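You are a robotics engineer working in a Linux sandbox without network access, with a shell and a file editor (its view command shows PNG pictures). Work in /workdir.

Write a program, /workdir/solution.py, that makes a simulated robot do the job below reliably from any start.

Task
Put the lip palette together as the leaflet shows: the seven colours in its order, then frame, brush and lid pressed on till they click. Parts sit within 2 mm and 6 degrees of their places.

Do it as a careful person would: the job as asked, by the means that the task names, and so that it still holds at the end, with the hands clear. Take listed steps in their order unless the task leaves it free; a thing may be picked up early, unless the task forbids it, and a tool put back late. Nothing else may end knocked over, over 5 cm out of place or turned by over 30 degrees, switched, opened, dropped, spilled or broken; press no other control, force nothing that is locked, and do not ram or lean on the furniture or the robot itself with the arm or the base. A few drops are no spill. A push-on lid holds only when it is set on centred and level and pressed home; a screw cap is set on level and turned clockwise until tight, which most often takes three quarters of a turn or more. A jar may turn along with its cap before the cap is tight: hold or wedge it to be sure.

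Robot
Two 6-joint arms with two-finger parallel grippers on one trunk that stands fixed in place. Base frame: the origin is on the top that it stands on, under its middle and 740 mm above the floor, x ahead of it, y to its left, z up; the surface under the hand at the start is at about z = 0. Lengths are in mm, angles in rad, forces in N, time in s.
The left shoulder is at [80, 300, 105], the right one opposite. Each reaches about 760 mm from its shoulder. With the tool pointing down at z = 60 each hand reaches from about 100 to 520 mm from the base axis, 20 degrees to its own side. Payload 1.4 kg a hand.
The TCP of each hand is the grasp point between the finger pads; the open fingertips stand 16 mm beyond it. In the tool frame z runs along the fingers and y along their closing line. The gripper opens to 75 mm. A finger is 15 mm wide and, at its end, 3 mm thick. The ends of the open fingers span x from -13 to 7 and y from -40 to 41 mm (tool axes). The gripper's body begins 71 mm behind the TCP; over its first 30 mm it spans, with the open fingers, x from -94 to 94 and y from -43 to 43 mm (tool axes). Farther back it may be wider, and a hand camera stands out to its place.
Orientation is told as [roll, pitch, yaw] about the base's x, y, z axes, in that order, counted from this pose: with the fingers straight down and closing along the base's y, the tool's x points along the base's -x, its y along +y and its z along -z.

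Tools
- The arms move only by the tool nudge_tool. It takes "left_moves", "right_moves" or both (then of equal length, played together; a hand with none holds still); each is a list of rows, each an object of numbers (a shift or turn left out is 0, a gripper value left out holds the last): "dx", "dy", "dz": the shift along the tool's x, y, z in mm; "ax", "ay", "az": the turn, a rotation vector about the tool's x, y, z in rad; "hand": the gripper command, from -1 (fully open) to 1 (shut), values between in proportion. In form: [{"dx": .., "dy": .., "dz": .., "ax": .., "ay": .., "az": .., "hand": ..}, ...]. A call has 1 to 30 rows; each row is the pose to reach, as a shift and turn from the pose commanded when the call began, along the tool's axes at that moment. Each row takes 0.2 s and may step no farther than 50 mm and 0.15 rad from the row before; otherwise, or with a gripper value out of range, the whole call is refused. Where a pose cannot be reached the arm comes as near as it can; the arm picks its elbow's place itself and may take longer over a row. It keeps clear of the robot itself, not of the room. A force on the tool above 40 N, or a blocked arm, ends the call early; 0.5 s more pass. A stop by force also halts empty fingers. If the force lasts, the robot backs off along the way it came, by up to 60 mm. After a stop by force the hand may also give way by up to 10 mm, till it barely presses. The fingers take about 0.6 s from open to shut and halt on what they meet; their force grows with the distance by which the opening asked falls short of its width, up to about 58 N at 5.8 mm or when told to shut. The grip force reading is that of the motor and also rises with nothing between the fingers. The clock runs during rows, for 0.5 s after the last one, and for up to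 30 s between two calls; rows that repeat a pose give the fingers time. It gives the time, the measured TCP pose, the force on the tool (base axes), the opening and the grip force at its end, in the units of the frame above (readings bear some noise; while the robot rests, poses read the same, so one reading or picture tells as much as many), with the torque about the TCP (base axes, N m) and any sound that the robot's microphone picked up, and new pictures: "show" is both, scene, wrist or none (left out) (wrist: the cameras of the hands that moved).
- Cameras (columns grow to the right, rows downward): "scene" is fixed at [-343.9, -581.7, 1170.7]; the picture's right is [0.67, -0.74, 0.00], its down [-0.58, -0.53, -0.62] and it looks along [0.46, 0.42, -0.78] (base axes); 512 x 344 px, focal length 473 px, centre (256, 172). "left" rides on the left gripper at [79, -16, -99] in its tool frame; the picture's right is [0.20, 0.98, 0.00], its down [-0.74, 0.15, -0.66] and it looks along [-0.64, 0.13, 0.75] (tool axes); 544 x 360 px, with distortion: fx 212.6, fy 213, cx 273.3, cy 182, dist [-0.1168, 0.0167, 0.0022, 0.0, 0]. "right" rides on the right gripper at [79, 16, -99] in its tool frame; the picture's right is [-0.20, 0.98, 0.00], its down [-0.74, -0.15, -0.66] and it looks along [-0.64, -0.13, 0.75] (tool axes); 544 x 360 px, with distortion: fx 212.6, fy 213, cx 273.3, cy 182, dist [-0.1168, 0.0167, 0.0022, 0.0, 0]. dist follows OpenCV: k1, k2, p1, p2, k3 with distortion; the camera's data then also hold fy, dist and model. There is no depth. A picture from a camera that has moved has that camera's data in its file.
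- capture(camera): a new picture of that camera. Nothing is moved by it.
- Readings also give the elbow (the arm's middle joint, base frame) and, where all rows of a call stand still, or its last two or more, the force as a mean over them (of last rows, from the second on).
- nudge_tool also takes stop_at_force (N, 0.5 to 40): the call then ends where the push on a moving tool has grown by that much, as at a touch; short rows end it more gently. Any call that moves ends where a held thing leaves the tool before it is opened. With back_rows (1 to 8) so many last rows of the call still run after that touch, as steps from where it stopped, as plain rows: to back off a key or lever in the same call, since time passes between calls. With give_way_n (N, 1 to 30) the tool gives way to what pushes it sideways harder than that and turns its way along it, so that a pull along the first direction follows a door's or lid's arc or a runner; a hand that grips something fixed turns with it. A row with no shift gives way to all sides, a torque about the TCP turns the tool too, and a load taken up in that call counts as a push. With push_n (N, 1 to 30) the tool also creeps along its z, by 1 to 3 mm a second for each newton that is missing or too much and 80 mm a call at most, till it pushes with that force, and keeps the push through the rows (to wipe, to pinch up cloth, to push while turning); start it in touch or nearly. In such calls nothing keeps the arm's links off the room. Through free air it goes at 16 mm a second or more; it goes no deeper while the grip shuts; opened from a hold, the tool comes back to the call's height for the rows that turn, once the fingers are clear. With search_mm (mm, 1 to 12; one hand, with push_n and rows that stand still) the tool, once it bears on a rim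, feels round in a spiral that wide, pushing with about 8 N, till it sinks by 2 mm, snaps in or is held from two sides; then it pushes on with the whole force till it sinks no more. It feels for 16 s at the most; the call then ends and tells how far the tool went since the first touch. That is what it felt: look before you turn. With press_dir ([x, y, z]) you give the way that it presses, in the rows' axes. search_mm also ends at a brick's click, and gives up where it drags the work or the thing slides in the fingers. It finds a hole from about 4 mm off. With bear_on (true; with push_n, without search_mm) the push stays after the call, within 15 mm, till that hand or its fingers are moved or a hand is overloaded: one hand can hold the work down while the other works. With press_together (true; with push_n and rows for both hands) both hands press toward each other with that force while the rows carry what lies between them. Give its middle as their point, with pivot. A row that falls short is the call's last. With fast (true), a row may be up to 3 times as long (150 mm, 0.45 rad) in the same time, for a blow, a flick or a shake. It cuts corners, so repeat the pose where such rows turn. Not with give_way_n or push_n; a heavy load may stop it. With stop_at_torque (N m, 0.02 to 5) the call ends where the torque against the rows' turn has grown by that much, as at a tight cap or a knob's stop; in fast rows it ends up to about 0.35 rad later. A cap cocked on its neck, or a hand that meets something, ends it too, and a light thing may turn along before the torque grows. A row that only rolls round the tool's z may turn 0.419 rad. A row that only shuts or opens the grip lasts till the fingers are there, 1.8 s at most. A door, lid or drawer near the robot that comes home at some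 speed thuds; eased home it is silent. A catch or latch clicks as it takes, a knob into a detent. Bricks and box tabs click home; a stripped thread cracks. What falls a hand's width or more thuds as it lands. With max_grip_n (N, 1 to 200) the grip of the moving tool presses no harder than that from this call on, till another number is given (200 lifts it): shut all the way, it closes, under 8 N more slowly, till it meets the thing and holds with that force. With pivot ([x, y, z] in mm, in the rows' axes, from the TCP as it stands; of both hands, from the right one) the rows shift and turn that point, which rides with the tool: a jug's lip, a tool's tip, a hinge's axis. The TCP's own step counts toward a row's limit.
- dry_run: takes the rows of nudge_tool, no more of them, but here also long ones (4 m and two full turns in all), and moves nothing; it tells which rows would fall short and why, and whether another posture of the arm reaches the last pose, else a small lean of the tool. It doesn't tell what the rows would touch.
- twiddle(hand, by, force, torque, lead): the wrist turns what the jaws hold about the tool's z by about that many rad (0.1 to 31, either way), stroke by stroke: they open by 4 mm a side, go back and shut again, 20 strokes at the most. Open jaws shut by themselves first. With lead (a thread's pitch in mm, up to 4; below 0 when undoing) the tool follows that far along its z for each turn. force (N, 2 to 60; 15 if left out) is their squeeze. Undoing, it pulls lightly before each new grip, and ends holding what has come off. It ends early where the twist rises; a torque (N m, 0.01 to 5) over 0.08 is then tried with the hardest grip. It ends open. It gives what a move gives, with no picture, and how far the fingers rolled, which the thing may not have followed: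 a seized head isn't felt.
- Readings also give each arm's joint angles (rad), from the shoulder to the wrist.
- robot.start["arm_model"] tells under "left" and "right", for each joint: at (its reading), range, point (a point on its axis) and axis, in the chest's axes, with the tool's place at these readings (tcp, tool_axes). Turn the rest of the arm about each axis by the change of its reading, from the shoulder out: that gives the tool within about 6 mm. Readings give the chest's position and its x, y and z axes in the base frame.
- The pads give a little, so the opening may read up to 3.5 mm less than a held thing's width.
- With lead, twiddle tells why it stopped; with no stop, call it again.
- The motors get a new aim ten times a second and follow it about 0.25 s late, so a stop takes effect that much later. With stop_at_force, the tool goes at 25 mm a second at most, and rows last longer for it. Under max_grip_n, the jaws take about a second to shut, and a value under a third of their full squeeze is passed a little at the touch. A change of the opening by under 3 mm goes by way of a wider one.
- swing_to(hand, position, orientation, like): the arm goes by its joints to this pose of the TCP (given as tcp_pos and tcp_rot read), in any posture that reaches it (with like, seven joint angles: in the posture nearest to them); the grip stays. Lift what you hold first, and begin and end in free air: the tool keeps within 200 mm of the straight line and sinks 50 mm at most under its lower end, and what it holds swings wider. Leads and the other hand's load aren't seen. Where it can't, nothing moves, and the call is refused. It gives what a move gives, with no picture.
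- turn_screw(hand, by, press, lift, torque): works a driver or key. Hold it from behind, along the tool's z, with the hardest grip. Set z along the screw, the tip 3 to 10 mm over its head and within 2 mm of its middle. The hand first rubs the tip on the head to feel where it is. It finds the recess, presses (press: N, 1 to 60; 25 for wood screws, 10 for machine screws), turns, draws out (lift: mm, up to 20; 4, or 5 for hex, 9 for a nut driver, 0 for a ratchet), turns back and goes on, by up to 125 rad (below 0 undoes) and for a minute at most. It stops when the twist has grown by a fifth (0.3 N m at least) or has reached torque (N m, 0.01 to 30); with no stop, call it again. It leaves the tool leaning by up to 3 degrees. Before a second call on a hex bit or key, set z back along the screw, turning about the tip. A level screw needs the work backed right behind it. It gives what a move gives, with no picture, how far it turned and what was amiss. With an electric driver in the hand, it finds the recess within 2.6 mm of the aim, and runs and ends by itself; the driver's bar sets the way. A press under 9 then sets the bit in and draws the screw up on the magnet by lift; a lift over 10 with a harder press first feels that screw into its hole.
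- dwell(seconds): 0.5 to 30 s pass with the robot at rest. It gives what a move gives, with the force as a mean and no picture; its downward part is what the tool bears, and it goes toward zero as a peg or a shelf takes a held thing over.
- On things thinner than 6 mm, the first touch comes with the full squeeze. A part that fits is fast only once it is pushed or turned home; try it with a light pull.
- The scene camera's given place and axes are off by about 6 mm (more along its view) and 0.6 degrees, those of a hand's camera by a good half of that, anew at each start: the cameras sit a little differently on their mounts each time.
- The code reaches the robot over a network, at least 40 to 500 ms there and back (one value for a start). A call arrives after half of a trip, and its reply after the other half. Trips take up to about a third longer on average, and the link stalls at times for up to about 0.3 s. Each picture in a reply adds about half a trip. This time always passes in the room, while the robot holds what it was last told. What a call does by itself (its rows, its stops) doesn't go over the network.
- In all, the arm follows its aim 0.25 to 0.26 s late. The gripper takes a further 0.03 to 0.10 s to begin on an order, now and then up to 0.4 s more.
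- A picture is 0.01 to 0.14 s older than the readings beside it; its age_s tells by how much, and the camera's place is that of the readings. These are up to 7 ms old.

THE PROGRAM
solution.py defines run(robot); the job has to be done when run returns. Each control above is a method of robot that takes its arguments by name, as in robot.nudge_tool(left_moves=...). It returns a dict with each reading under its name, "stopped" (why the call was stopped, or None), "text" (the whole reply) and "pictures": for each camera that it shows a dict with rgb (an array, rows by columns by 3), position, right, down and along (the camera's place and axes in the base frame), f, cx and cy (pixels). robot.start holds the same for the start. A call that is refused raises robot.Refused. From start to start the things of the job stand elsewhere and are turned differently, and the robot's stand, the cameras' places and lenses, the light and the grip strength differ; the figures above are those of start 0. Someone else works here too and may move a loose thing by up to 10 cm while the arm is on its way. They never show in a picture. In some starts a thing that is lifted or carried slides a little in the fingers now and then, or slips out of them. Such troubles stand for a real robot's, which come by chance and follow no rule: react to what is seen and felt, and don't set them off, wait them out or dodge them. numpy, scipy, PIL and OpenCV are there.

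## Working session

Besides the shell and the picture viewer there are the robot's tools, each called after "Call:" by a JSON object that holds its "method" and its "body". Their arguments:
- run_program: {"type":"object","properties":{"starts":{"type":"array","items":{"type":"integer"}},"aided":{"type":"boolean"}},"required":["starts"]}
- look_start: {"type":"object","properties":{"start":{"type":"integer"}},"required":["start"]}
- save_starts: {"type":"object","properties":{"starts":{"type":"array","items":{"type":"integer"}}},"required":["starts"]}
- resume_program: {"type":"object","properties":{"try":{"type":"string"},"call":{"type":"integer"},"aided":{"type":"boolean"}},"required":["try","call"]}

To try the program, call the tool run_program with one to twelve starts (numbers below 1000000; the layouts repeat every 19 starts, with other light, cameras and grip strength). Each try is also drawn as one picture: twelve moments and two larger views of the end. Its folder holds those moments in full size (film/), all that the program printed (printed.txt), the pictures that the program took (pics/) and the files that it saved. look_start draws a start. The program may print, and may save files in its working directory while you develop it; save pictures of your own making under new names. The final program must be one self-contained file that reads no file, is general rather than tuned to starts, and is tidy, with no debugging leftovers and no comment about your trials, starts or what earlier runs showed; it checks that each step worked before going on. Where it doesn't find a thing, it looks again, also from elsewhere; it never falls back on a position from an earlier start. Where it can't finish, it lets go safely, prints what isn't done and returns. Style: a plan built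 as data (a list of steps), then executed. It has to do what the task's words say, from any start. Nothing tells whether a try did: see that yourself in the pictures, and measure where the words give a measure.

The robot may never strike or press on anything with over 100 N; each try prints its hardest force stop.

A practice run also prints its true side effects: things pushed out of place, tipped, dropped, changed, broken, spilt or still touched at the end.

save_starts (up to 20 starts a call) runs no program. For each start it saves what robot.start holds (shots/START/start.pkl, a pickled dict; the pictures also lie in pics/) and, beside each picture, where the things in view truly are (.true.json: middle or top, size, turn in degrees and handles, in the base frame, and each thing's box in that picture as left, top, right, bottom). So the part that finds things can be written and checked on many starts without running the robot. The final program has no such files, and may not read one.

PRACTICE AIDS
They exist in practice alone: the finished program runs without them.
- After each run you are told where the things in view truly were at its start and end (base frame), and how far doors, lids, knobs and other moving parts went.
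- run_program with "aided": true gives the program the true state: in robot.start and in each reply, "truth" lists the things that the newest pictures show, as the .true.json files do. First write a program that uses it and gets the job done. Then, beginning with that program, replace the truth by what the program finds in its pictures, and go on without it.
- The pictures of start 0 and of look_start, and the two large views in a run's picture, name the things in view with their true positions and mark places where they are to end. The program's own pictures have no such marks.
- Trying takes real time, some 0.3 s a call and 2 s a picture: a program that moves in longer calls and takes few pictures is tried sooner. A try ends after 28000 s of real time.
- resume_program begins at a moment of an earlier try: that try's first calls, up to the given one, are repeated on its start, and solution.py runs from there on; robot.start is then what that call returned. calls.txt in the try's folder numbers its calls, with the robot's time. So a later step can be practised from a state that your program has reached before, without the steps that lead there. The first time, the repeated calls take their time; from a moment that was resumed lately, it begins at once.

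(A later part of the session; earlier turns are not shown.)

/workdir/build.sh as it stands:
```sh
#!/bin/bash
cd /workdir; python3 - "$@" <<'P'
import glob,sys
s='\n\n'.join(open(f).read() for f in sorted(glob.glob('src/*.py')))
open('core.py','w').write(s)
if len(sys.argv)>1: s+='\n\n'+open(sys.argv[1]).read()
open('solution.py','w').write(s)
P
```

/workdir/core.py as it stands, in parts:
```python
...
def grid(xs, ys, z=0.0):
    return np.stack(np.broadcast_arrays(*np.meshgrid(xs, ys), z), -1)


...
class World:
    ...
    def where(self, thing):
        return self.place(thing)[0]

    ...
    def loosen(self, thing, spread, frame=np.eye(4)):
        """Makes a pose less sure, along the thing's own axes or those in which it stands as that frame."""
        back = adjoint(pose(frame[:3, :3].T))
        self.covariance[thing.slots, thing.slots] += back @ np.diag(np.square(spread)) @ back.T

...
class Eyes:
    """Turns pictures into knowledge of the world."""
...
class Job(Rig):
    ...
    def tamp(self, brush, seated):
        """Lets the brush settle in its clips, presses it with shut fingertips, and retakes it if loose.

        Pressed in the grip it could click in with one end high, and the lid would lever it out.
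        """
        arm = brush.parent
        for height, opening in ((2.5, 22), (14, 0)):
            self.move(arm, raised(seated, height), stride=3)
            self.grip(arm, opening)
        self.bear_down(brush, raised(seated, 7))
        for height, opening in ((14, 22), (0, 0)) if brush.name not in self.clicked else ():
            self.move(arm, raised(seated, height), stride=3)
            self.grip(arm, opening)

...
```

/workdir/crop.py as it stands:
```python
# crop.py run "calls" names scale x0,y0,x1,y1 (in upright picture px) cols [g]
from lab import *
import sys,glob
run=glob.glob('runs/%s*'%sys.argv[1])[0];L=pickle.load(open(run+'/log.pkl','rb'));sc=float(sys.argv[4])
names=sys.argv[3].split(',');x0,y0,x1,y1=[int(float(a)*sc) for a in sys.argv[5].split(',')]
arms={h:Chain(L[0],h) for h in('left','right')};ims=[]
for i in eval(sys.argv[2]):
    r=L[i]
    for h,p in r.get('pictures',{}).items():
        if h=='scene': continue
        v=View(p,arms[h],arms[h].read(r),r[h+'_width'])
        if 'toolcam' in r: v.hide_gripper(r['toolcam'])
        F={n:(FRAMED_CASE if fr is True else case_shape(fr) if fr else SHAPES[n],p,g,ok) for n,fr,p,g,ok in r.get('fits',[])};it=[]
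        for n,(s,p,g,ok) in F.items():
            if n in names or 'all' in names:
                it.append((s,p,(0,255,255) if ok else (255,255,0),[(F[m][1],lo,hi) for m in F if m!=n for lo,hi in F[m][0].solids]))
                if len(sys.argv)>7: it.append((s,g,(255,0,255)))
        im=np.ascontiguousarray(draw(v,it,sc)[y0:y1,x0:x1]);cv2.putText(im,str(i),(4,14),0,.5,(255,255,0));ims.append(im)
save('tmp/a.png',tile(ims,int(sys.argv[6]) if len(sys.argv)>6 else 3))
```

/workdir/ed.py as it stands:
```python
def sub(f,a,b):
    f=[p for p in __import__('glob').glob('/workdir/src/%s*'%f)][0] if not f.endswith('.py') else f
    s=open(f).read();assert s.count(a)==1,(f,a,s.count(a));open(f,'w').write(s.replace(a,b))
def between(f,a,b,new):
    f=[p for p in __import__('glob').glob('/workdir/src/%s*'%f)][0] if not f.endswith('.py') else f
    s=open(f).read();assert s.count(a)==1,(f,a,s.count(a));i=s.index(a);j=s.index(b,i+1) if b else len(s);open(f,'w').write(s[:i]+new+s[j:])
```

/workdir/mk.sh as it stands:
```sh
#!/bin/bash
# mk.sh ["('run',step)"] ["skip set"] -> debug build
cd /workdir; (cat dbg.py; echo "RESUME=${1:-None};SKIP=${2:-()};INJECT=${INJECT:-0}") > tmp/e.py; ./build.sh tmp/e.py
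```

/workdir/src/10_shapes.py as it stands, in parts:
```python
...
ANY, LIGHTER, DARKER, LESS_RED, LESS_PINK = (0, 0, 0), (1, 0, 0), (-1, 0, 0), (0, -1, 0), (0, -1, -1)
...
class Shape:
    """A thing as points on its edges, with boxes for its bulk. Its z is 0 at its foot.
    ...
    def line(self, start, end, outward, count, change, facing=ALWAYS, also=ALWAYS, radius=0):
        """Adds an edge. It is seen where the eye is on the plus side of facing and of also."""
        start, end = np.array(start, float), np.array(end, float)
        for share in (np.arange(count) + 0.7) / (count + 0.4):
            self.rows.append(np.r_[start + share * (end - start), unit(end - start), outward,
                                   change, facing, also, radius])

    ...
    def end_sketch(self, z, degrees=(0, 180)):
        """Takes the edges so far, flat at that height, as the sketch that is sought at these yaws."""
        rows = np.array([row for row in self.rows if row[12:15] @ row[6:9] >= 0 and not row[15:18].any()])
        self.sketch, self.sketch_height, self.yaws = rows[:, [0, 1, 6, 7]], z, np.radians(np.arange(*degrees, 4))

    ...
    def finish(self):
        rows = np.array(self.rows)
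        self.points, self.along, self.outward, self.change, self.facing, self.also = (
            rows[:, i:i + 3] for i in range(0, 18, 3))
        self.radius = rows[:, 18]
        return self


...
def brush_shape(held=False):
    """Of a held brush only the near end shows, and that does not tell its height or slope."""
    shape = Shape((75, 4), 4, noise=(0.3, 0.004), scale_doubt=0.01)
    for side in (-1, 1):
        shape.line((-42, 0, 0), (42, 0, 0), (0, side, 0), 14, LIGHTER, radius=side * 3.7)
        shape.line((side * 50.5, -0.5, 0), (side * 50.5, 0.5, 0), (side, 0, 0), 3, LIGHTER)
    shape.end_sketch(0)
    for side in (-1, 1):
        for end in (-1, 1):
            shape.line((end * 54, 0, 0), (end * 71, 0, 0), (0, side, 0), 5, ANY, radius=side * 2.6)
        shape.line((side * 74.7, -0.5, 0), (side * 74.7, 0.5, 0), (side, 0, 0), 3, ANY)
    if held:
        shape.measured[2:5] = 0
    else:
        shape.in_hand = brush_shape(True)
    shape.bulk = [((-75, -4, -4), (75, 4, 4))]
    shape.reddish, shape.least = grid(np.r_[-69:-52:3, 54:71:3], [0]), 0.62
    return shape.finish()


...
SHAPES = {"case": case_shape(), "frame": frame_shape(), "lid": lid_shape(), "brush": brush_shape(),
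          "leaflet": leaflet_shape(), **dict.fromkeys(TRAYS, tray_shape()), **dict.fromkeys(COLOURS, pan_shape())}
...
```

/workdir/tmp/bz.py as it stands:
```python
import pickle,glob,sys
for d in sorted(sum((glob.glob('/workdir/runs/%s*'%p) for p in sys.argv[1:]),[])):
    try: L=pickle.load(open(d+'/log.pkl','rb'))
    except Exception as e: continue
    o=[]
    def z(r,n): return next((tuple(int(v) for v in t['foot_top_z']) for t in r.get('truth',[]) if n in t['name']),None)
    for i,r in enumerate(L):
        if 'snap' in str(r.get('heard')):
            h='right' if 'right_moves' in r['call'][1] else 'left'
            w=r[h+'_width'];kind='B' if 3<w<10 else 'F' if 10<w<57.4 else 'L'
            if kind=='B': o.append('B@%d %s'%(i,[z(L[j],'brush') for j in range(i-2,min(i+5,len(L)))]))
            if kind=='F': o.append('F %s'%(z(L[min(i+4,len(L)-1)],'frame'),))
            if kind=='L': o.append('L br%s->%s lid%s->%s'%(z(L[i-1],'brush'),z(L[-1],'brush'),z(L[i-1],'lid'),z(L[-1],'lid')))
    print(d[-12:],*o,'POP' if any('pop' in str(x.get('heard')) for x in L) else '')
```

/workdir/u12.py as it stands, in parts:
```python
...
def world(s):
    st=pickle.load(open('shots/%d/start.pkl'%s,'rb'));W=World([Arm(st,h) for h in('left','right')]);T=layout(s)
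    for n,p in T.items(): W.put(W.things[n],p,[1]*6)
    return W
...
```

```bash
cd /workdir && for r in 3.3 3.45; do cat > tmp/patch_r$r.py <<E
for _s in (SHAPES['brush'],SHAPES['brush'].in_hand): _s.radius=np.where(np.abs(_s.radius)>3,np.sign(_s.radius)*$r,_s.radius)
E
STEPS="[11]" python3 rp.py r$r 025 026 029; done; for r in 3.3 3.45 3.6 3.7; do cat tmp/rp_r${r}_0*.txt | grep "w2[0-9] " | grep -o "bru:0[.0-9]*/[56][0-9]" | cut -c5-8 | awk '{s+=$1;n++}END{printf "%.3f %d  ", s/n,n}';  cat tmp/rp_r${r}_0*.txt | grep "w75 " | grep -o "bru:0[.0-9]*/[56][0-9]" | cut -c5-8 | awk '{s+=$1;n++}END{printf "%.3f %d  ", s/n,n}'; cat tmp/rp_r${r}_0*.txt | grep "w[67] " | grep -o " bru:0[.0-9]*/[0-9]*" | cut -c6-9 | awk '{s+=$1;n++}END{print s/n,n}'; done; python3 crop.py 029_start110 "[152,153]" brush 3 130,60,400,360 3
```

```text
brush 23 mean [ 0.05 -0.24  1.79 -0.27] rms [0.86 0.57 1.92 0.58] bad ['101@151[1.6 1.  2.9]', '104@156[0.4 0.5 2.8]', '106@144[-0.7 -1.   2.6]']
lost []
brush 23 mean [ 0.1  -0.24  1.66 -0.23] rms [0.88 0.58 1.82 0.56] bad ['100@140[1.8 0.1 1.2]', '101@151[1.7 1.  2.8]', '104@156[0.4 0.5 2.8]']
lost []
0.685 33  0.684 37  0.588605 86
0.704 33  0.705 37  0.611977 86
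0.693 33  0.706 37  0.61 86
0.673 33  0.694 37  0.597647 85
```

View /workdir/tmp/a.png

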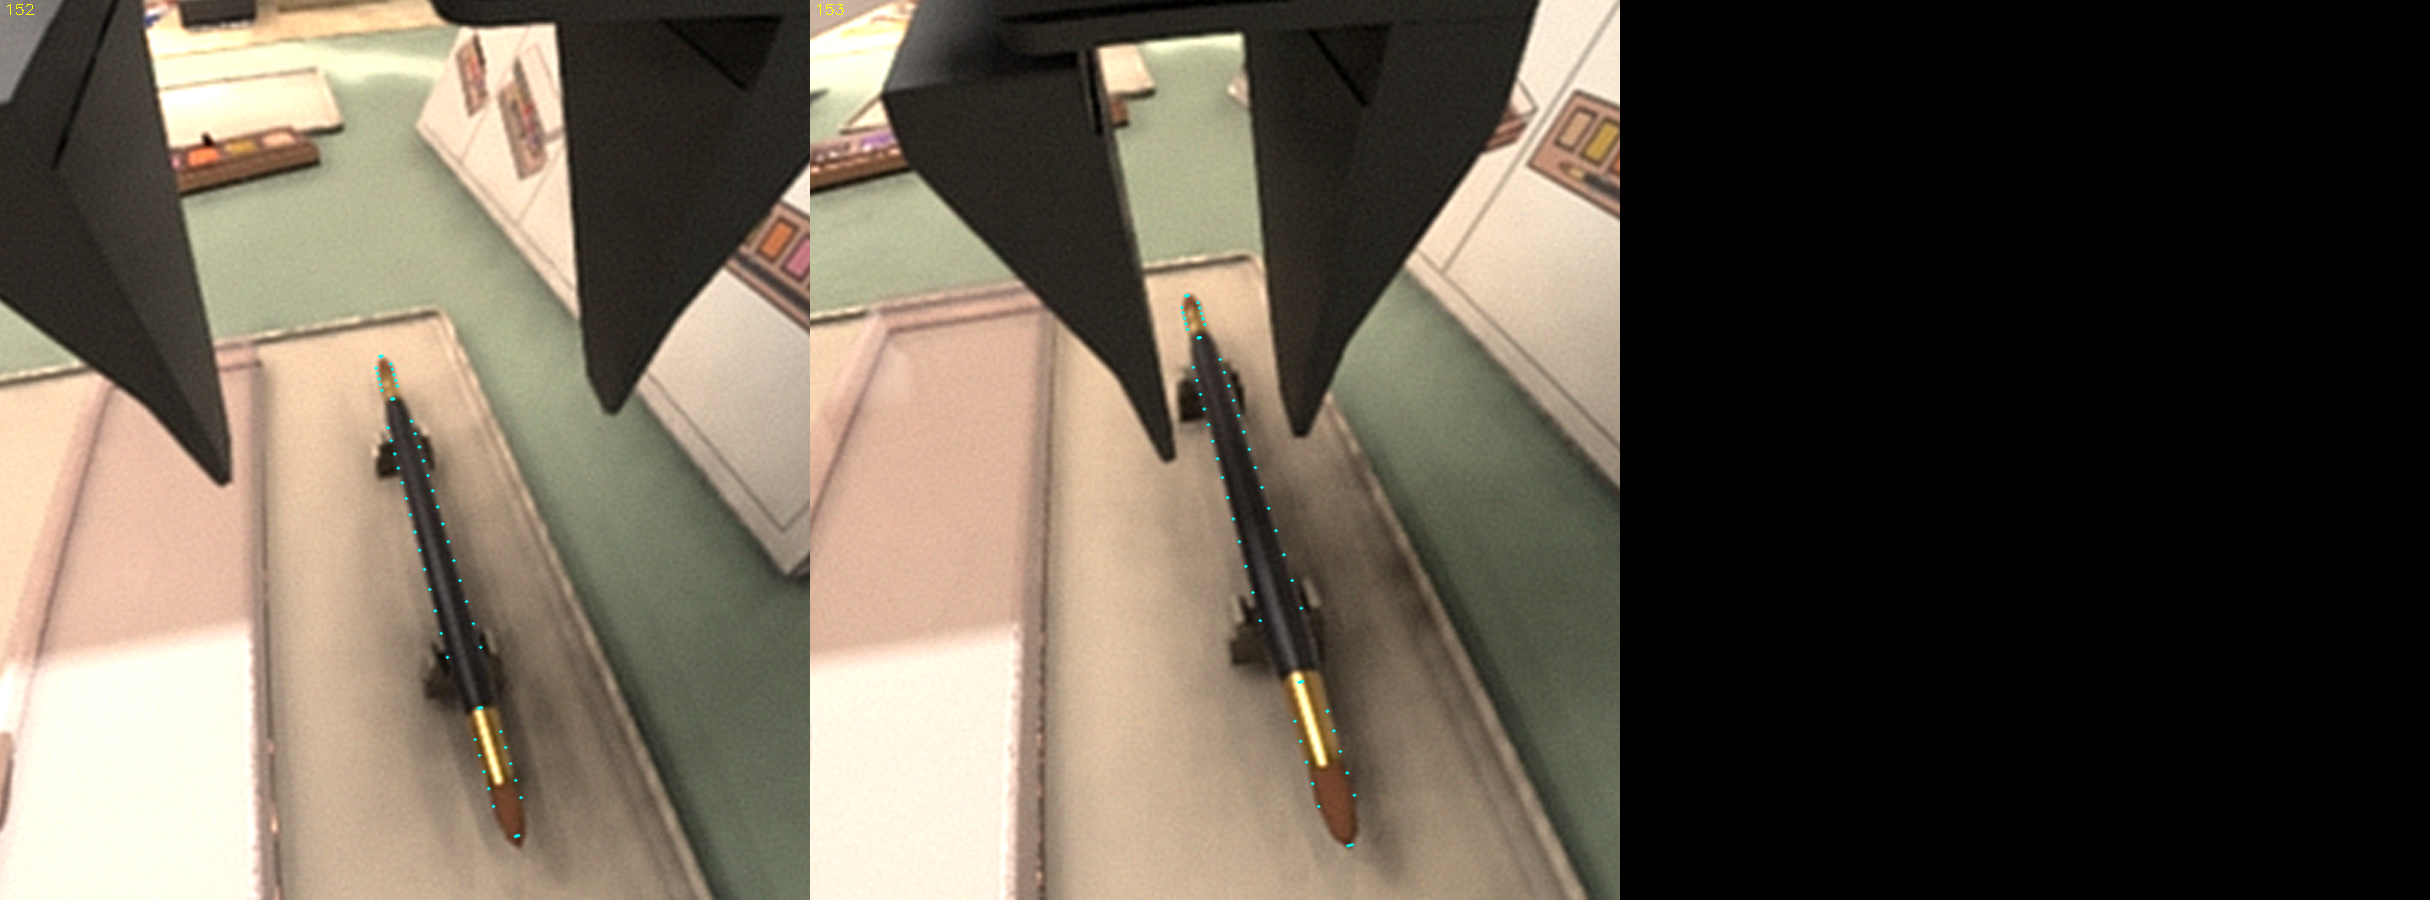

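```bash
cd /workdir && mkv(){ cat > tmp/patch_v.py <<E
def brush_shape(held=False,R=$1,TX=$2,TZ=$3,END=$4,r2=$5):
    shape = Shape((75, 4), 4, noise=(0.3, 0.004), scale_doubt=0.01)
    for side in (-1, 1):
        shape.line((-42, 0, 0), (42, 0, 0), (0, side, 0), 14, LIGHTER, radius=side * R)
        shape.line((side * TX, -0.5, TZ), (side * TX, 0.5, TZ), (side, 0, 0), 3, LIGHTER)
    shape.end_sketch(0)
    for side in (-1, 1):
        for end in (-1, 1):
            shape.line((end * 53, 0, 0), (end * 69, 0, 0), (0, side, 0), 5, ANY, radius=side * r2)
        shape.line((side * END, -0.5, 0), (side * END, 0.5, 0), (side, 0, 0), 3, ANY)
    if held: shape.measured[2:5] = 0
    else: shape.in_hand = brush_shape(True)
    shape.bulk = [((-75, -4, -4), (75, 4, 4))]
    shape.reddish, shape.least = grid(np.r_[-69:-52:3, 54:71:3], [0]), 0.62
    return shape.finish()
SHAPES['brush']=brush_shape()
_f=Eyes.confirm
def confirm(s,v,t):
    if t.name=='brush' and not hasattr(s,'_d'): s._d=1;s.world.loosen(t,(3,1,3,0,0,0))
    return _f(s,v,t)
Eyes.confirm=confirm
E
echo "== $*"; STEPS="[11]" python3 rp.py v 025 026 029 | head -1 | cut -c1-260; for w in "w2[0-9] " "w75 " "w[67] "; do cat tmp/rp_v_0*.txt | grep "$w" | grep -o " bru:0[.0-9]*/[0-9]*" | cut -c6-9 | awk '{s+=$1;n++}END{printf "%.3f %d  ", s/n,n}'; done; echo; }
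mkv 3.52 50.5 0 74.7 2.6; mkv 3.52 50 2.8 74.7 2.6; mkv 3.52 49.3 2.8 74.7 2.6; mkv 3.52 50 2.8 75.3 2.6;  mkv 3.52 50 2.8 74.7 2.4; mkv 3.52 50 2.8 74.7 2.8
```

```text
== 3.52 50.5 0 74.7 2.6
brush 23 mean [ 0.21 -0.22  1.94 -0.23] rms [0.95 0.6  2.07 0.54] bad ['37@135[1.  0.2 2.7]', '54@210[ 1.8 -0.1  1.3]', '27@153[-0.6 -0.5  2.7]', '100@140[1.7 0.1 1.6]', '101@151[1.7 1.  2.8]', '103@162[-0.4 -1.5  3.2]', '104@156[0.5 0.5 2.7]', '64@163[-0.4 -0
0.699 33  0.706 37  0.606 86  
== 3.52 50 2.8 74.7 2.6
brush 23 mean [ 0.19 -0.21  0.   -0.24] rms [0.66 0.45 0.58 0.56] bad ['33@142[ 1.7 -0.4 -0.7]']
0.775 33  0.768 37  0.653 86  
== 3.52 49.3 2.8 74.7 2.6
brush 23 mean [ 0.27 -0.21  0.07 -0.24] rms [0.56 0.47 0.74 0.56] bad []
0.731 33  0.727 37  0.622 86  
== 3.52 50 2.8 75.3 2.6
brush 23 mean [ 0.15 -0.19 -0.87 -0.23] rms [1.03 0.42 1.05 0.55] bad ['33@142[ 2.3 -0.5 -1.7]']
0.751 33  0.739 37  0.639 86  
== 3.52 50 2.8 74.7 2.4
brush 23 mean [ 0.2  -0.22  0.06 -0.27] rms [0.65 0.45 0.57 0.59] bad ['33@142[ 1.7 -0.4 -0.6]']
0.744 33  0.746 37  0.624 86  
== 3.52 50 2.8 74.7 2.8
Still running in the background as job /tmp/bash_jobs.1000/ecfd34676f4c (pid 10242).
```

```bash
cd /workdir && sleep 75; cat /tmp/bash_jobs.1000/ecfd34676f4c/stdout | tail -3; python3 - <<'P'
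from ed import *
sub('10','radius=side * 3.7)','radius=side * 3.52)')
sub('10','shape.line((side * 50.5, -0.5, 0), (side * 50.5, 0.5, 0), (side, 0, 0), 3, LIGHTER)','shape.line((side * 49.8, -0.5, 2.8), (side * 49.8, 0.5, 2.8), (side, 0, 0), 3, LIGHTER)')
sub('10','shape.line((end * 54, 0, 0), (end * 71, 0, 0), (0, side, 0), 5, ANY, radius=side * 2.6)','shape.line((end * 53, 0, 0), (end * 69, 0, 0), (0, side, 0), 5, ANY, radius=side * 2.7)')
sub('70','((2.5, 22), (14, 0))','((3.7, 22), (14, 0))')
P
./mk.sh
```

```text
== 3.52 50 2.8 74.7 2.8
brush 23 mean [ 0.19 -0.22 -0.11 -0.21] rms [0.68 0.46 0.58 0.54] bad ['33@142[ 1.8 -0.4 -0.8]']
0.770 33  0.771 37  0.660 86  
```

Call:
{"method": "run_program", "body": {"starts": [108,105,37,111,112,113,114,115,116,117,118,119], "aided": true}}

```text
start 108: the program ran to its end; ended at 678 s after 171 calls; force stops 0; side effects: none; picture: runs/037_start108/film.png
truly, at the start (base frame, mm): palette case middle [224.0, -82.0, 5.0], turned -5.0 degrees; beige colour pan middle [428.0, 193.0, 12.0], turned 44.0 degrees; gold colour pan middle [253.0, 276.0, 7.0], turned -152.0 degrees; orange colour pan middle [189.0, 160.0, 7.0], turned 50.0 degrees; pink colour pan middle [286.0, 332.0, 7.0], turned -95.0 degrees; red colour pan middle [422.0, 133.0, 12.0], turned 78.0 degrees; purple colour pan middle [330.0, 217.0, 12.0], turned 95.0 degrees; brown colour pan middle [420.0, -226.0, 7.0], turned 5.0 degrees; palette frame middle [221.0, -196.0, 10.0], turned -163.0 degrees; lip brush middle [383.0, -406.0, 19.0], turned -84.0 degrees; clear palette lid middle [310.0, -413.0, 13.0], turned -84.0 degrees; cover tray middle [296.0, -415.0, 10.0], turned -84.0 degrees; refill tray middle [345.0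, 135.0, 5.0], turned -90.0 degrees; palette leaflet middle [615.0, -129.0, 133.0], turned -90.0 degrees
truly, at the end (base frame, mm): palette case middle [224.0, -82.0, 5.0], turned -5.0 degrees; beige colour pan middle [144.0, -70.0, 12.0], turned -5.0 degrees; gold colour pan middle [171.0, -72.0, 12.0], turned -5.0 degrees; orange colour pan middle [198.0, -74.0, 12.0], turned -5.0 degrees; pink colour pan middle [225.0, -77.0, 12.0], turned 175.0 degrees; red colour pan middle [252.0, -79.0, 12.0], turned -5.0 degrees; purple colour pan middle [278.0, -81.0, 12.0], turned 175.0 degrees; brown colour pan middle [306.0, -83.0, 12.0], turned -5.0 degrees; palette frame middle [224.0, -82.0, 15.0], turned -5.0 degrees; lip brush middle [223.0, -100.0, 24.0], turned -4.0 degrees; clear palette lid middle [224.0, -82.0, 24.0], turned -5.0 degrees; cover tray middle [296.0, -415.0, 10.0], turned -84.0 degrees
lay: the pink has been moved
The palette is put together.

start 105: the program ran to its end; ended at 614 s after 171 calls; force stops 0; side effects: none; picture: runs/037_start105/film.png
truly, at the start (base frame, mm): palette case middle [186.0, 22.0, 5.0], turned -90.0 degrees; beige colour pan middle [392.0, 346.0, 12.0], turned 39.0 degrees; gold colour pan middle [398.0, 29.0, 7.0], turned 13.0 degrees; orange colour pan middle [268.0, 448.0, 7.0], turned 36.0 degrees; pink colour pan middle [277.0, -26.0, 7.0], turned 127.0 degrees; red colour pan middle [256.0, 108.0, 7.0], turned -139.0 degrees; purple colour pan middle [307.0, 39.0, 7.0], turned 171.0 degrees; brown colour pan middle [341.0, 243.0, 12.0], turned 87.0 degrees; palette frame middle [221.0, -255.0, 15.0], turned -97.0 degrees; lip brush middle [383.0, -275.0, 19.0], turned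 -97.0 degrees; clear palette lid middle [310.0, -266.0, 13.0], turned -97.0 degrees; refill tray middle [295.0, 285.0, 5.0], turned -90.0 degrees; cover tray middle [296.0, -264.0, 10.0], turned -97.0 degrees; palette leaflet middle [565.0, 63.0, 133.0], turned -92.0 degrees
truly, at the end (base frame, mm): palette case middle [185.0, 22.0, 5.0], turned -90.0 degrees; beige colour pan middle [191.0, 102.0, 12.0], turned -90.0 degrees; gold colour pan middle [191.0, 76.0, 12.0], turned -90.0 degrees; orange colour pan middle [191.0, 49.0, 12.0], turned -90.0 degrees; pink colour pan middle [191.0, 22.0, 12.0], turned 90.0 degrees; red colour pan middle [191.0, -5.0, 12.0], turned 90.0 degrees; purple colour pan middle [191.0, -32.0, 12.0], turned 90.0 degrees; brown colour pan middle [192.0, -59.0, 12.0], turned -90.0 degrees; palette frame middle [185.0, 22.0, 15.0], turned -90.0 degrees; lip brush middle [167.0, 22.0, 24.0], turned -90.0 degrees; clear palette lid middle [185.0, 22.0, 24.0], turned -90.0 degrees; refill tray middle [295.0, 285.0, 5.0], turned -90.0 degrees; cover tray middle [296.0, -264.0, 10.0], turned -97.0 degrees
lay: the beige has been moved
The palette is put together.

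start 37: the program ran to its end; ended at 672 s after 164 calls; force stops 0; side effects: none; picture: runs/037_start37/film.png
truly, at the start (base frame, mm): palette case middle [222.0, -88.0, 5.0], turned -13.0 degrees; beige colour pan middle [371.0, -3.0, 7.0], turned 59.0 degrees; gold colour pan middle [440.0, 67.0, 7.0], turned 35.0 degrees; pink colour pan middle [387.0, -67.0, 7.0], turned -88.0 degrees; red colour pan middle [369.0, 210.0, 12.0], turned 23.0 degrees; purple colour pan middle [425.0, 321.0, 12.0], turned -19.0 degrees; brown colour pan middle [266.0, 41.0, 7.0], turned -75.0 degrees; palette frame middle [276.0, -309.0, 15.0], turned -90.0 degrees; lip brush middle [440.0, -307.0, 19.0], turned -90.0 degrees; clear palette lid middle [366.0, -308.0, 13.0], turned -90.0 degrees; cover tray middle [352.0, -308.0, 10.0], turned -90.0 degrees; refill tray middle [331.0, 233.0, 5.0], turned -92.0 degrees; palette leaflet middle [620.0, 93.0, 133.0], turned -88.0 degrees
truly, at the end (base frame, mm): palette case middle [222.0, -87.0, 5.0], turned -13.0 degrees; beige colour pan middle [145.0, -63.0, 12.0], turned -13.0 degrees; gold colour pan middle [171.0, -69.0, 12.0], turned -13.0 degrees; orange colour pan middle [198.0, -75.0, 12.0], turned 167.0 degrees; pink colour pan middle [224.0, -82.0, 12.0], turned 167.0 degrees; red colour pan middle [250.0, -88.0, 12.0], turned -14.0 degrees; purple colour pan middle [276.0, -94.0, 12.0], turned -13.0 degrees; brown colour pan middle [303.0, -100.0, 12.0], turned 167.0 degrees; palette frame middle [222.0, -87.0, 15.0], turned -13.0 degrees; lip brush middle [218.0, -105.0, 24.0], turned 167.0 degrees; clear palette lid middle [222.0, -87.0, 24.0], turned 167.0 degrees; cover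 tray middle [352.0, -308.0, 10.0], turned -90.0 degrees; refill tray middle [331.0, 233.0, 5.0], turned -92.0 degrees
The palette is put together.

start 111: the program ran to its end; ended at 806 s after 237 calls; force stops 0; side effects: none; picture: runs/037_start111/film.png
truly, at the start (base frame, mm): palette case middle [334.0, 188.0, 5.0], turned -66.0 degrees; gold colour pan middle [336.0, 399.0, 12.0], turned -9.0 degrees; orange colour pan middle [430.0, 465.0, 12.0], turned -72.0 degrees; pink colour pan middle [438.0, 126.0, 7.0], turned -169.0 degrees; red colour pan middle [232.0, 268.0, 7.0], turned 142.0 degrees; purple colour pan middle [405.0, 370.0, 12.0], turned 90.0 degrees; brown colour pan middle [90.0, 437.0, 7.0], turned -95.0 degrees; palette frame middle [135.0, 44.0, 10.0], turned 97.0 degrees; lip brush middle [442.0, -101.0, 19.0], turned -95.0 degrees; clear palette lid middle [369.0, -94.0, 13.0], turned -95.0 degrees; refill tray middle [345.0, 435.0, 5.0], turned -90.0 degrees; cover tray middle [355.0, -93.0, 10.0], turned -95.0 degrees; palette leaflet middle [618.0, 134.0, 133.0], turned -89.0 degrees
truly, at the end (base frame, mm): palette case middle [334.0, 188.0, 5.0], turned -66.0 degrees; beige colour pan middle [306.0, 265.0, 12.0], turned 114.0 degrees; gold colour pan middle [317.0, 240.0, 12.0], turned -66.0 degrees; orange colour pan middle [328.0, 215.0, 12.0], turned 114.0 degrees; pink colour pan middle [339.0, 190.0, 12.0], turned 114.0 degrees; red colour pan middle [350.0, 166.0, 12.0], turned 114.0 degrees; purple colour pan middle [361.0, 141.0, 12.0], turned -66.0 degrees; brown colour pan middle [372.0, 116.0, 12.0], turned 114.0 degrees; palette frame middle [334.0, 188.0, 15.0], turned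 -66.0 degrees; lip brush middle [317.0, 181.0, 24.0], turned -66.0 degrees; clear palette lid middle [334.0, 188.0, 24.0], turned -66.0 degrees; refill tray middle [345.0, 435.0, 5.0], turned -90.0 degrees
The palette is put together.

start 112: the program ran to its end; ended at 692 s after 179 calls; force stops 0; side effects: none; picture: runs/037_start112/film.png
truly, at the start (base frame, mm): palette case middle [321.0, 279.0, 5.0], turned -88.0 degrees; beige colour pan middle [185.0, 381.0, 7.0], turned 147.0 degrees; gold colour pan middle [159.0, 486.0, 7.0], turned -129.0 degrees; orange colour pan middle [441.0, 480.0, 12.0], turned -145.0 degrees; pink colour pan middle [210.0, 185.0, 7.0], turned -114.0 degrees; red colour pan middle [457.0, 267.0, 7.0], turned -122.0 degrees; purple colour pan middle [364.0, 614.0, 12.0], turned 86.0 degrees; brown colour pan middle [462.0, 200.0, 7.0], turned -132.0 degrees; palette frame middle [144.0, 15.0, 10.0], turned -64.0 degrees; lip brush middle [453.0, 32.0, 19.0], turned -90.0 degrees; clear palette lid middle [379.0, 32.0, 13.0], turned -90.0 degrees; refill tray middle [352.0, 527.0, 5.0], turned -87.0 degrees; cover tray middle [365.0, 32.0, 10.0], turned -90.0 degrees
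truly, at the end (base frame, mm): beige colour pan middle [324.0, 359.0, 12.0], turned -89.0 degrees; gold colour pan middle [324.0, 333.0, 12.0], turned 91.0 degrees; orange colour pan middle [326.0, 305.0, 12.0], turned 92.0 degrees; pink colour pan middle [326.0, 278.0, 12.0], turned 92.0 degrees; red colour pan middle [327.0, 251.0, 12.0], turned 92.0 degrees; purple colour pan middle [328.0, 224.0, 12.0], turned -88.0 degrees; brown colour pan middle [329.0, 198.0, 12.0], turned 92.0 degrees; palette frame middle [320.0, 278.0, 15.0], turned -88.0 degrees; lip brush middle [302.0, 278.0, 24.0], turned 92.0 degrees; clear palette lid middle [320.0, 278.0, 24.0], turned 92.0 degrees; refill tray middle [352.0, 527.0, 5.0], turned -87.0 degrees
lay: the orange sits badly in the fingers
The palette is put together.

start 113: the program ran to its end; ended at 759 s after 168 calls; force stops 0; side effects: none; picture: runs/037_start113/film.png
truly, at the start (base frame, mm): palette case middle [222.0, -88.0, 5.0], turned -13.0 degrees; beige colour pan middle [371.0, -3.0, 7.0], turned 59.0 degrees; gold colour pan middle [440.0, 67.0, 7.0], turned 35.0 degrees; pink colour pan middle [387.0, -67.0, 7.0], turned -88.0 degrees; red colour pan middle [369.0, 210.0, 12.0], turned 23.0 degrees; purple colour pan middle [425.0, 321.0, 12.0], turned -19.0 degrees; brown colour pan middle [266.0, 41.0, 7.0], turned -75.0 degrees; palette frame middle [276.0, -309.0, 15.0], turned -90.0 degrees; lip brush middle [440.0, -307.0, 19.0], turned -90.0 degrees; clear palette lid middle [366.0, -308.0, 13.0], turned -90.0 degrees; cover tray middle [352.0, -308.0, 10.0], turned -90.0 degrees; refill tray middle [331.0, 233.0, 5.0], turned -92.0 degrees; palette leaflet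 middle [620.0, 93.0, 133.0], turned -88.0 degrees
truly, at the end (base frame, mm): palette case middle [222.0, -88.0, 5.0], turned -13.0 degrees; beige colour pan middle [145.0, -64.0, 12.0], turned -13.0 degrees; gold colour pan middle [171.0, -70.0, 12.0], turned 167.0 degrees; orange colour pan middle [197.0, -76.0, 12.0], turned 167.0 degrees; pink colour pan middle [224.0, -82.0, 12.0], turned 166.0 degrees; red colour pan middle [249.0, -88.0, 12.0], turned -13.0 degrees; purple colour pan middle [276.0, -95.0, 12.0], turned -13.0 degrees; brown colour pan middle [302.0, -101.0, 12.0], turned 167.0 degrees; palette frame middle [222.0, -88.0, 15.0], turned -13.0 degrees; lip brush middle [218.0, -106.0, 24.0], turned 167.0 degrees; clear palette lid middle [222.0, -88.0, 24.0], turned 167.0 degrees; cover tray middle [353.0, -308.0, 10.0], turned -90.0 degrees; refill tray middle [331.0, 233.0, 5.0], turned -92.0 degrees
lay: the gold has been moved
The palette is put together.

start 114: the program ran to its end; ended at 696 s after 193 calls; force stops 0; side effects: none; picture: runs/037_start114/film.png
truly, at the start (base frame, mm): palette case middle [209.0, -54.0, 5.0], turned -76.0 degrees; beige colour pan middle [297.0, 76.0, 7.0], turned -106.0 degrees; gold colour pan middle [376.0, 403.0, 7.0], turned -178.0 degrees; orange colour pan middle [173.0, 171.0, 7.0], turned 100.0 degrees; pink colour pan middle [247.0, 303.0, 12.0], turned -124.0 degrees; red colour pan middle [371.0, 328.0, 12.0], turned 93.0 degrees; purple colour pan middle [427.0, 168.0, 12.0], turned 134.0 degrees; brown colour pan middle [343.0, 185.0, 12.0], turned -1.0 degrees; palette frame middle [275.0, -318.0, 15.0], turned -96.0 degrees; lip brush middle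 [438.0, -334.0, 19.0], turned -96.0 degrees; clear palette lid middle [364.0, -327.0, 13.0], turned -96.0 degrees; cover tray middle [351.0, -325.0, 10.0], turned -96.0 degrees; refill tray middle [345.0, 235.0, 5.0], turned -90.0 degrees; palette leaflet middle [595.0, 39.0, 133.0], turned -89.0 degrees
truly, at the end (base frame, mm): palette case middle [209.0, -54.0, 5.0], turned -76.0 degrees; beige colour pan middle [194.0, 26.0, 12.0], turned -76.0 degrees; gold colour pan middle [201.0, -1.0, 12.0], turned 104.0 degrees; orange colour pan middle [208.0, -27.0, 12.0], turned 104.0 degrees; pink colour pan middle [214.0, -53.0, 12.0], turned 104.0 degrees; red colour pan middle [221.0, -79.0, 12.0], turned -76.0 degrees; purple colour pan middle [228.0, -106.0, 12.0], turned 104.0 degrees; brown colour pan middle [234.0, -132.0, 12.0], turned -76.0 degrees; palette frame middle [209.0, -54.0, 15.0], turned -76.0 degrees; lip brush middle [191.0, -59.0, 24.0], turned -76.0 degrees; clear palette lid middle [209.0, -54.0, 24.0], turned -75.0 degrees; cover tray middle [351.0, -325.0, 10.0], turned -96.0 degrees; refill tray middle [345.0, 235.0, 5.0], turned -90.0 degrees
press_on: the right arm did not get there: stopped in row 11 (right hand): the held thing left the tool; the commanded pose is now the measured one
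The palette is put together.

start 115: the program ran to its end; ended at 729 s after 184 calls; force stops 0; side effects: none; picture: runs/037_start115/film.png
truly, at the start (base frame, mm): palette case middle [391.0, -25.0, 5.0], turned -104.0 degrees; beige colour pan middle [359.0, 150.0, 12.0], turned -37.0 degrees; gold colour pan middle [272.0, -20.0, 7.0], turned 116.0 degrees; orange colour pan middle [166.0, -55.0, 7.0], turned -167.0 degrees; pink colour pan middle [302.0, 162.0, 12.0], turned -109.0 degrees; red colour pan middle [160.0, 185.0, 7.0], turned -123.0 degrees; purple colour pan middle [278.0, 208.0, 12.0], turned 3.0 degrees; brown colour pan middle [166.0, 258.0, 7.0], turned 32.0 degrees; palette frame middle [275.0, -329.0, 15.0], turned -80.0 degrees; lip brush middle [436.0, -301.0, 19.0], turned -80.0 degrees; clear palette lid middle [363.0, -313.0, 13.0], turned -80.0 degrees; refill tray middle [354.0, 248.0, 5.0], turned -93.0 degrees; cover tray middle [350.0, -316.0, 10.0], turned -80.0 degrees; palette leaflet middle [609.0, -52.0, 133.0], turned -88.0 degrees
truly, at the end (base frame, mm): palette case middle [391.0, -26.0, 5.0], turned -104.0 degrees; beige colour pan middle [416.0, 52.0, 12.0], turned 76.0 degrees; gold colour pan middle [409.0, 25.0, 12.0], turned 76.0 degrees; orange colour pan middle [403.0, -1.0, 12.0], turned 76.0 degrees; pink colour pan middle [396.0, -27.0, 12.0], turned 76.0 degrees; red colour pan middle [389.0, -54.0, 12.0], turned 76.0 degrees; purple colour pan middle [383.0, -79.0, 12.0], turned -104.0 degrees; brown colour pan middle [376.0, -105.0, 12.0], turned 76.0 degrees; palette frame middle [391.0, -26.0, 15.0], turned -104.0 degrees; lip brush middle [373.0, -21.0, 24.0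], turned -104.0 degrees; clear palette lid middle [391.0, -26.0, 24.0], turned -104.0 degrees; cover tray middle [350.0, -316.0, 10.0], turned -80.0 degrees; refill tray middle [354.0, 248.0, 5.0], turned -93.0 degrees
lay: the brown has been moved
The palette is put together.

start 116: the program ran to its end; ended at 616 s after 152 calls; force stops 0; side effects: none; picture: runs/037_start116/film.png
truly, at the start (base frame, mm): palette case middle [375.0, 38.0, 5.0], turned 1.0 degrees; beige colour pan middle [136.0, 100.0, 7.0], turned -33.0 degrees; gold colour pan middle [351.0, 335.0, 12.0], turned 162.0 degrees; orange colour pan middle [411.0, 255.0, 12.0], turned 38.0 degrees; pink colour pan middle [255.0, 308.0, 12.0], turned 78.0 degrees; red colour pan middle [308.0, 202.0, 12.0], turned -178.0 degrees; purple colour pan middle [354.0, -37.0, 7.0], turned -140.0 degrees; brown colour pan middle [231.0, -46.0, 7.0], turned -48.0 degrees; palette frame middle [222.0, -123.0, 10.0], turned 178.0 degrees; lip brush middle [411.0, -306.0, 19.0], turned -73.0 degrees; clear palette lid middle [341.0, -328.0, 13.0], turned -73.0 degrees; refill tray middle [344.0, 240.0, 5.0], turned -86.0 degrees; cover tray middle [328.0, -332.0, 10.0], turned -73.0 degrees; palette leaflet middle [609.0, -60.0, 133.0], turned -93.0 degrees
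truly, at the end (base frame, mm): palette case middle [375.0, 37.0, 5.0], turned 1.0 degrees; beige colour pan middle [294.0, 41.0, 12.0], turned 1.0 degrees; gold colour pan middle [320.0, 42.0, 12.0], turned -179.0 degrees; orange colour pan middle [347.0, 42.0, 12.0], turned 1.0 degrees; pink colour pan middle [375.0, 43.0, 12.0], turned 1.0 degrees; red colour pan middle [402.0, 43.0, 12.0], turned -179.0 degrees; purple colour pan middle [429.0, 44.0, 12.0], turned -179.0 degrees; brown colour pan middle [456.0, 44.0, 12.0], turned 1.0 degrees; palette frame middle [375.0, 37.0, 15.0], turned 1.0 degrees; lip brush middle [375.0, 19.0, 24.0], turned 1.0 degrees; clear palette lid middle [375.0, 37.0, 24.0], turned 1.0 degrees; cover tray middle [328.0, -332.0, 10.0], turned -73.0 degrees; refill tray middle [344.0, 240.0, 5.0], turned -86.0 degrees
The palette is put together.

start 117: the program ran to its end; ended at 624 s after 156 calls; force stops 0; side effects: none; picture: runs/037_start117/film.png
truly, at the start (base frame, mm): palette case middle [315.0, 170.0, 5.0], turned -90.0 degrees; beige colour pan middle [380.0, 547.0, 12.0], turned 68.0 degrees; gold colour pan middle [249.0, 220.0, 7.0], turned -17.0 degrees; orange colour pan middle [462.0, 151.0, 7.0], turned 133.0 degrees; pink colour pan middle [331.0, 453.0, 12.0], turned 52.0 degrees; red colour pan middle [400.0, 255.0, 7.0], turned 46.0 degrees; purple colour pan middle [115.0, 447.0, 7.0], turned -149.0 degrees; brown colour pan middle [92.0, 527.0, 7.0], turned 77.0 degrees; palette frame middle [283.0, -83.0, 15.0], turned -90.0 degrees; lip brush middle [447.0, -82.0, 19.0], turned -90.0 degrees; clear palette lid middle [373.0, -82.0, 13.0], turned -90.0 degrees;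 refill tray middle [359.0, 447.0, 5.0], turned -95.0 degrees; cover tray middle [359.0, -82.0, 10.0], turned -90.0 degrees; palette leaflet middle [614.0, 126.0, 133.0], turned -91.0 degrees
truly, at the end (base frame, mm): palette case middle [315.0, 170.0, 5.0], turned -90.0 degrees; beige colour pan middle [321.0, 251.0, 12.0], turned -91.0 degrees; gold colour pan middle [320.0, 224.0, 12.0], turned -90.0 degrees; orange colour pan middle [321.0, 197.0, 12.0], turned 90.0 degrees; pink colour pan middle [321.0, 170.0, 12.0], turned -90.0 degrees; red colour pan middle [321.0, 143.0, 12.0], turned -90.0 degrees; purple colour pan middle [321.0, 116.0, 12.0], turned 90.0 degrees; brown colour pan middle [321.0, 89.0, 12.0], turned -90.0 degrees; palette frame middle [315.0, 170.0, 15.0], turned -90.0 degrees; lip brush middle [297.0, 170.0, 24.0], turned -90.0 degrees; clear palette lid middle [315.0, 170.0, 24.0], turned -90.0 degrees; refill tray middle [359.0, 447.0, 5.0], turned -95.0 degrees
The palette is put together.

start 118: the program ran to its end; ended at 652 s after 160 calls; force stops 0; side effects: none; picture: runs/037_start118/film.png
truly, at the start (base frame, mm): palette case middle [315.0, 270.0, 5.0], turned -90.0 degrees; beige colour pan middle [395.0, 492.0, 12.0], turned 169.0 degrees; gold colour pan middle [159.0, 465.0, 7.0], turned 146.0 degrees; orange colour pan middle [189.0, 391.0, 7.0], turned 144.0 degrees; pink colour pan middle [392.0, 304.0, 7.0], turned 167.0 degrees; red colour pan middle [377.0, 377.0, 7.0], turned -22.0 degrees; purple colour pan middle [213.0, 679.0, 7.0], turned -54.0 degrees; brown colour pan middle [168.0, 334.0, 7.0], turned 172.0 degrees; palette frame middle [169.0, 152.0, 10.0],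 turned 41.0 degrees; lip brush middle [386.0, 13.0, 19.0], turned -76.0 degrees; clear palette lid middle [314.0, -4.0, 13.0], turned -76.0 degrees; refill tray middle [345.0, 535.0, 5.0], turned -90.0 degrees; cover tray middle [300.0, -7.0, 10.0], turned -76.0 degrees
truly, at the end (base frame, mm): palette case middle [314.0, 270.0, 5.0], turned -90.0 degrees; beige colour pan middle [320.0, 351.0, 12.0], turned 90.0 degrees; gold colour pan middle [320.0, 324.0, 12.0], turned -90.0 degrees; orange colour pan middle [320.0, 297.0, 12.0], turned -90.0 degrees; pink colour pan middle [320.0, 270.0, 12.0], turned 90.0 degrees; red colour pan middle [320.0, 243.0, 12.0], turned 90.0 degrees; purple colour pan middle [320.0, 216.0, 12.0], turned 90.0 degrees; brown colour pan middle [320.0, 189.0, 12.0], turned 90.0 degrees; palette frame middle [314.0, 270.0, 15.0], turned -90.0 degrees; lip brush middle [296.0, 270.0, 24.0], turned 90.0 degrees; clear palette lid middle [314.0, 270.0, 24.0], turned 90.0 degrees; refill tray middle [345.0, 535.0, 5.0], turned -90.0 degrees; palette leaflet middle [586.0, 336.0, 133.0], turned -89.0 degrees
The palette is put together.

start 119: the program ran to its end; ended at 707 s after 163 calls; force stops 0; side effects: none; picture: runs/037_start119/film.png
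truly, at the start (base frame, mm): palette case middle [356.0, -8.0, 5.0], turned 63.0 degrees; beige colour pan middle [383.0, 170.0, 12.0], turned 152.0 degrees; gold colour pan middle [316.0, 297.0, 12.0], turned -79.0 degrees; orange colour pan middle [212.0, 320.0, 7.0], turned -130.0 degrees; pink colour pan middle [433.0, 172.0, 12.0], turned -70.0 degrees; red colour pan middle [417.0, 295.0, 12.0], turned 173.0 degrees; purple colour pan middle [459.0, 249.0, 12.0], turned 84.0 degrees; brown colour pan middle [175.0, 248.0, 7.0], turned 5.0 degrees; palette frame middle [286.0, -306.0, 15.0], turned -91.0 degrees; lip brush middle [450.0, -310.0, 19.0], turned -91.0 degrees; clear palette lid middle [376.0, -308.0, 13.0], turned -91.0 degrees; cover tray middle [362.0, -308.0, 10.0], turned -91.0 degrees; refill tray middle [358.0, 247.0, 5.0], turned -85.0 degrees; palette leaflet middle [603.0, -38.0, 133.0], turned -89.0 degrees
truly, at the end (base frame, mm): palette case middle [356.0, -8.0, 5.0], turned 63.0 degrees; beige colour pan middle [314.0, -78.0, 12.0], turned 63.0 degrees; gold colour pan middle [326.0, -54.0, 12.0], turned 64.0 degrees; orange colour pan middle [338.0, -29.0, 12.0], turned 63.0 degrees; pink colour pan middle [350.0, -5.0, 12.0], turned -117.0 degrees; red colour pan middle [362.0, 19.0, 12.0], turned -117.0 degrees; purple colour pan middle [375.0, 43.0, 12.0], turned 63.0 degrees; brown colour pan middle [386.0, 67.0, 12.0], turned 63.0 degrees; palette frame middle [356.0, -8.0, 15.0], turned 63.0 degrees; lip brush middle [372.0, -16.0, 24.0], turned -117.0 degrees; clear palette lid middle [356.0, -8.0, 24.0], turned -117.0 degrees; cover tray middle [362.0, -308.0, 10.0], turned -91.0 degrees; refill tray middle [358.0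, 247.0, 5.0], turned -85.0 degrees
lay: the gold has been moved
The palette is put together.
```

```bash
cd /workdir; grep -c pop runs/037*/out.txt | tr '\n' ' '; sed -i "s/kind='B' if 3<w<10/kind='B' if w<10/" tmp/bz.py; python3 tmp/bz.py 037 | sed 's/, /,/g'; awk '/step 11/,/step 12/' runs/037_start111/out.txt | tail -14 | cut -c1-170
```

```text
runs/037_start105/out.txt:0 runs/037_start108/out.txt:0 runs/037_start111/out.txt:0 runs/037_start112/out.txt:0 runs/037_start113/out.txt:0 runs/037_start114/out.txt:0 runs/037_start115/out.txt:0 runs/037_start116/out.txt:0 runs/037_start117/out.txt:0 runs/037_start118/out.txt:0 runs/037_start119/out.txt:0 runs/037_start37/out.txt:0 037_start105 F None B@149 [(19,28),(19,28),(19,29),(19,29),(19,29),(19,29),None] L br(19,29)->(19,29) lid(15,35)->(15,32) 
037_start108 F (5,25) B@149 [(19,28),(19,28),(19,29),(19,29),(19,29),(19,29),(19,29)] L br(19,29)->(19,29) lid(16,33)->(15,32) 
037_start111 F (5,25) B@217 [(19,28),(19,28),(19,29),(19,29),(19,29),(19,29),(19,29)] L br(19,29)->(19,29) lid(16,34)->(15,32) 
037_start112 F (5,25) B@157 [(18,29),(18,29),(18,30),(18,30),(18,30),(18,30),(18,30)] L br(18,30)->(18,30) lid(16,33)->(15,32) 
037_start113 F (5,25) B@146 [(19,28),(19,28),(19,29),(19,29),(19,29),(19,29),(19,29)] L br(19,29)->(19,29) lid(16,33)->(15,32) 
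037_start114 F None B@150 [(19,28),(19,28),(19,29),(19,29),(19,29),(19,29),(19,29)] L br(19,29)->(19,29) lid(16,36)->(15,32) 
037_start115 F (5,25) B@163 [(19,28),(19,28),(19,29),(19,29),(19,29),(19,29),(19,29)] L br(19,29)->(19,29) lid(15,36)->(15,32) 
037_start116 F (5,25) B@131 [(19,28),(19,28),(19,29),(19,29),(19,29),(19,29),(19,29)] L br(19,29)->(19,29) lid(15,35)->(15,32) 
037_start117 F (5,25) B@132 [(19,28),(19,28),(19,28),(19,28),(19,28),(19,28),(19,28)] L br(19,28)->(19,28) lid(16,33)->(15,32) 
037_start118 F (5,25) B@139 [(19,28),(19,28),(19,29),(19,29),(19,29),(19,29),(19,29)] L br(19,29)->(19,29) lid(16,33)->(15,32) 
037_start119 F (5,25) B@141 [(19,28),(19,28),(19,29),(19,29),(19,29),(19,29),(19,29)] L br(19,29)->(19,29) lid(15,34)->(15,32) 
/037_start37 F (5,25) B@141 [(19,28),(19,28),(19,29),(19,29),(19,29),(19,29),(19,29)] L br(19,29)->(19,29) lid(16,33)->(15,32) 
208 l nu [300.8 -77.5  22. ] Fz0 w7  | T [301 -81   9] -90 t11 d [-0.2  1.8  0.1] 0.0
209 l nuP [301.8 -74.5  48.2] Fz-1 w7  bru:0.73/35 | T [301 -78  35] -90 t11 d [-0.1  1.4  0.2] 0.2
210 l nuP [318.3 184.2  61.8] Fz1 w7  bru:0.57/35 cas:0.54/123 | T [318 182  48] -66 t11 inC [ -1.  -17.1] z[43.0, 54.0] dC [-0.3  0.2  1.1] -0.1
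211 l nuP [317.3 183.5  46.3] Fz-1 w7  bru:0.53/35 cas:0.59/111 | T [318 182  33] -66 t11 inC [ -1.  -17.1] z[28.0, 38.0] dC [ 0.4 -0.2  0.9] 0.1
212 l nuP [317.2 184.1  45.9] Fz-0 w7  bru:0.49/35 | T [318 182  32] -66 t11 inC [ -1.  -17.1] z[27.0, 37.0] dC [-0.2 -0.4  1.1] 0.1
213 l nu [316.2 183.8  39.7] Fz-1 w7  | T [317 182  26] -66 t11 inC [ -1.4 -18. ] z[21.0, 31.0] dC [ 0.1 -0.5  1. ] -0.1
214 l nu [316.8 183.9  39.7] Fz0 w22  | T [317 182  24] -66 t11 inC [ -1.4 -18. ] z[19.0, 28.0] dC [0.3 0.1 3. ] 0.1
215 l nu [316.8 183.6  49.9] Fz1 w22  | T [317 182  24] -66 t11 inC [ -1.4 -18. ] z[19.0, 28.0] dC [ 0.5 -0.1 13.1] 0.1
216 l nu [317.  183.8  50.4] Fz-1 w0  | T [317 182  24] -66 t11 inC [ -1.4 -18. ] z[19.0, 28.0] dC [ 0.4  0.2 13.6] 0.0
217 l nu [318.3 182.5  44.9] Fz2 w0  heard: snap | T [317 181  24] -66 t11 inC [ -0.5 -18.4] z[19.0, 29.0]
218 l nu [317.8 183.1  45. ] Fz0 w0  | T [317 181  24] -66 t11 inC [ -0.5 -18.4] z[19.0, 29.0]
219 l nu [318.1 183.   45.2] Fz0 w13  | T [317 181  24] -66 t11 inC [ -0.5 -18.4] z[19.0, 29.0]
220 l nuP [317.6 184.1  72.4] Fz-2 w13  | T [317 181  24] -66 t11 inC [ -0.5 -18.4] z[19.0, 29.0]
== step 12 ('press_on', 'lid') after call 220 t1298 
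```

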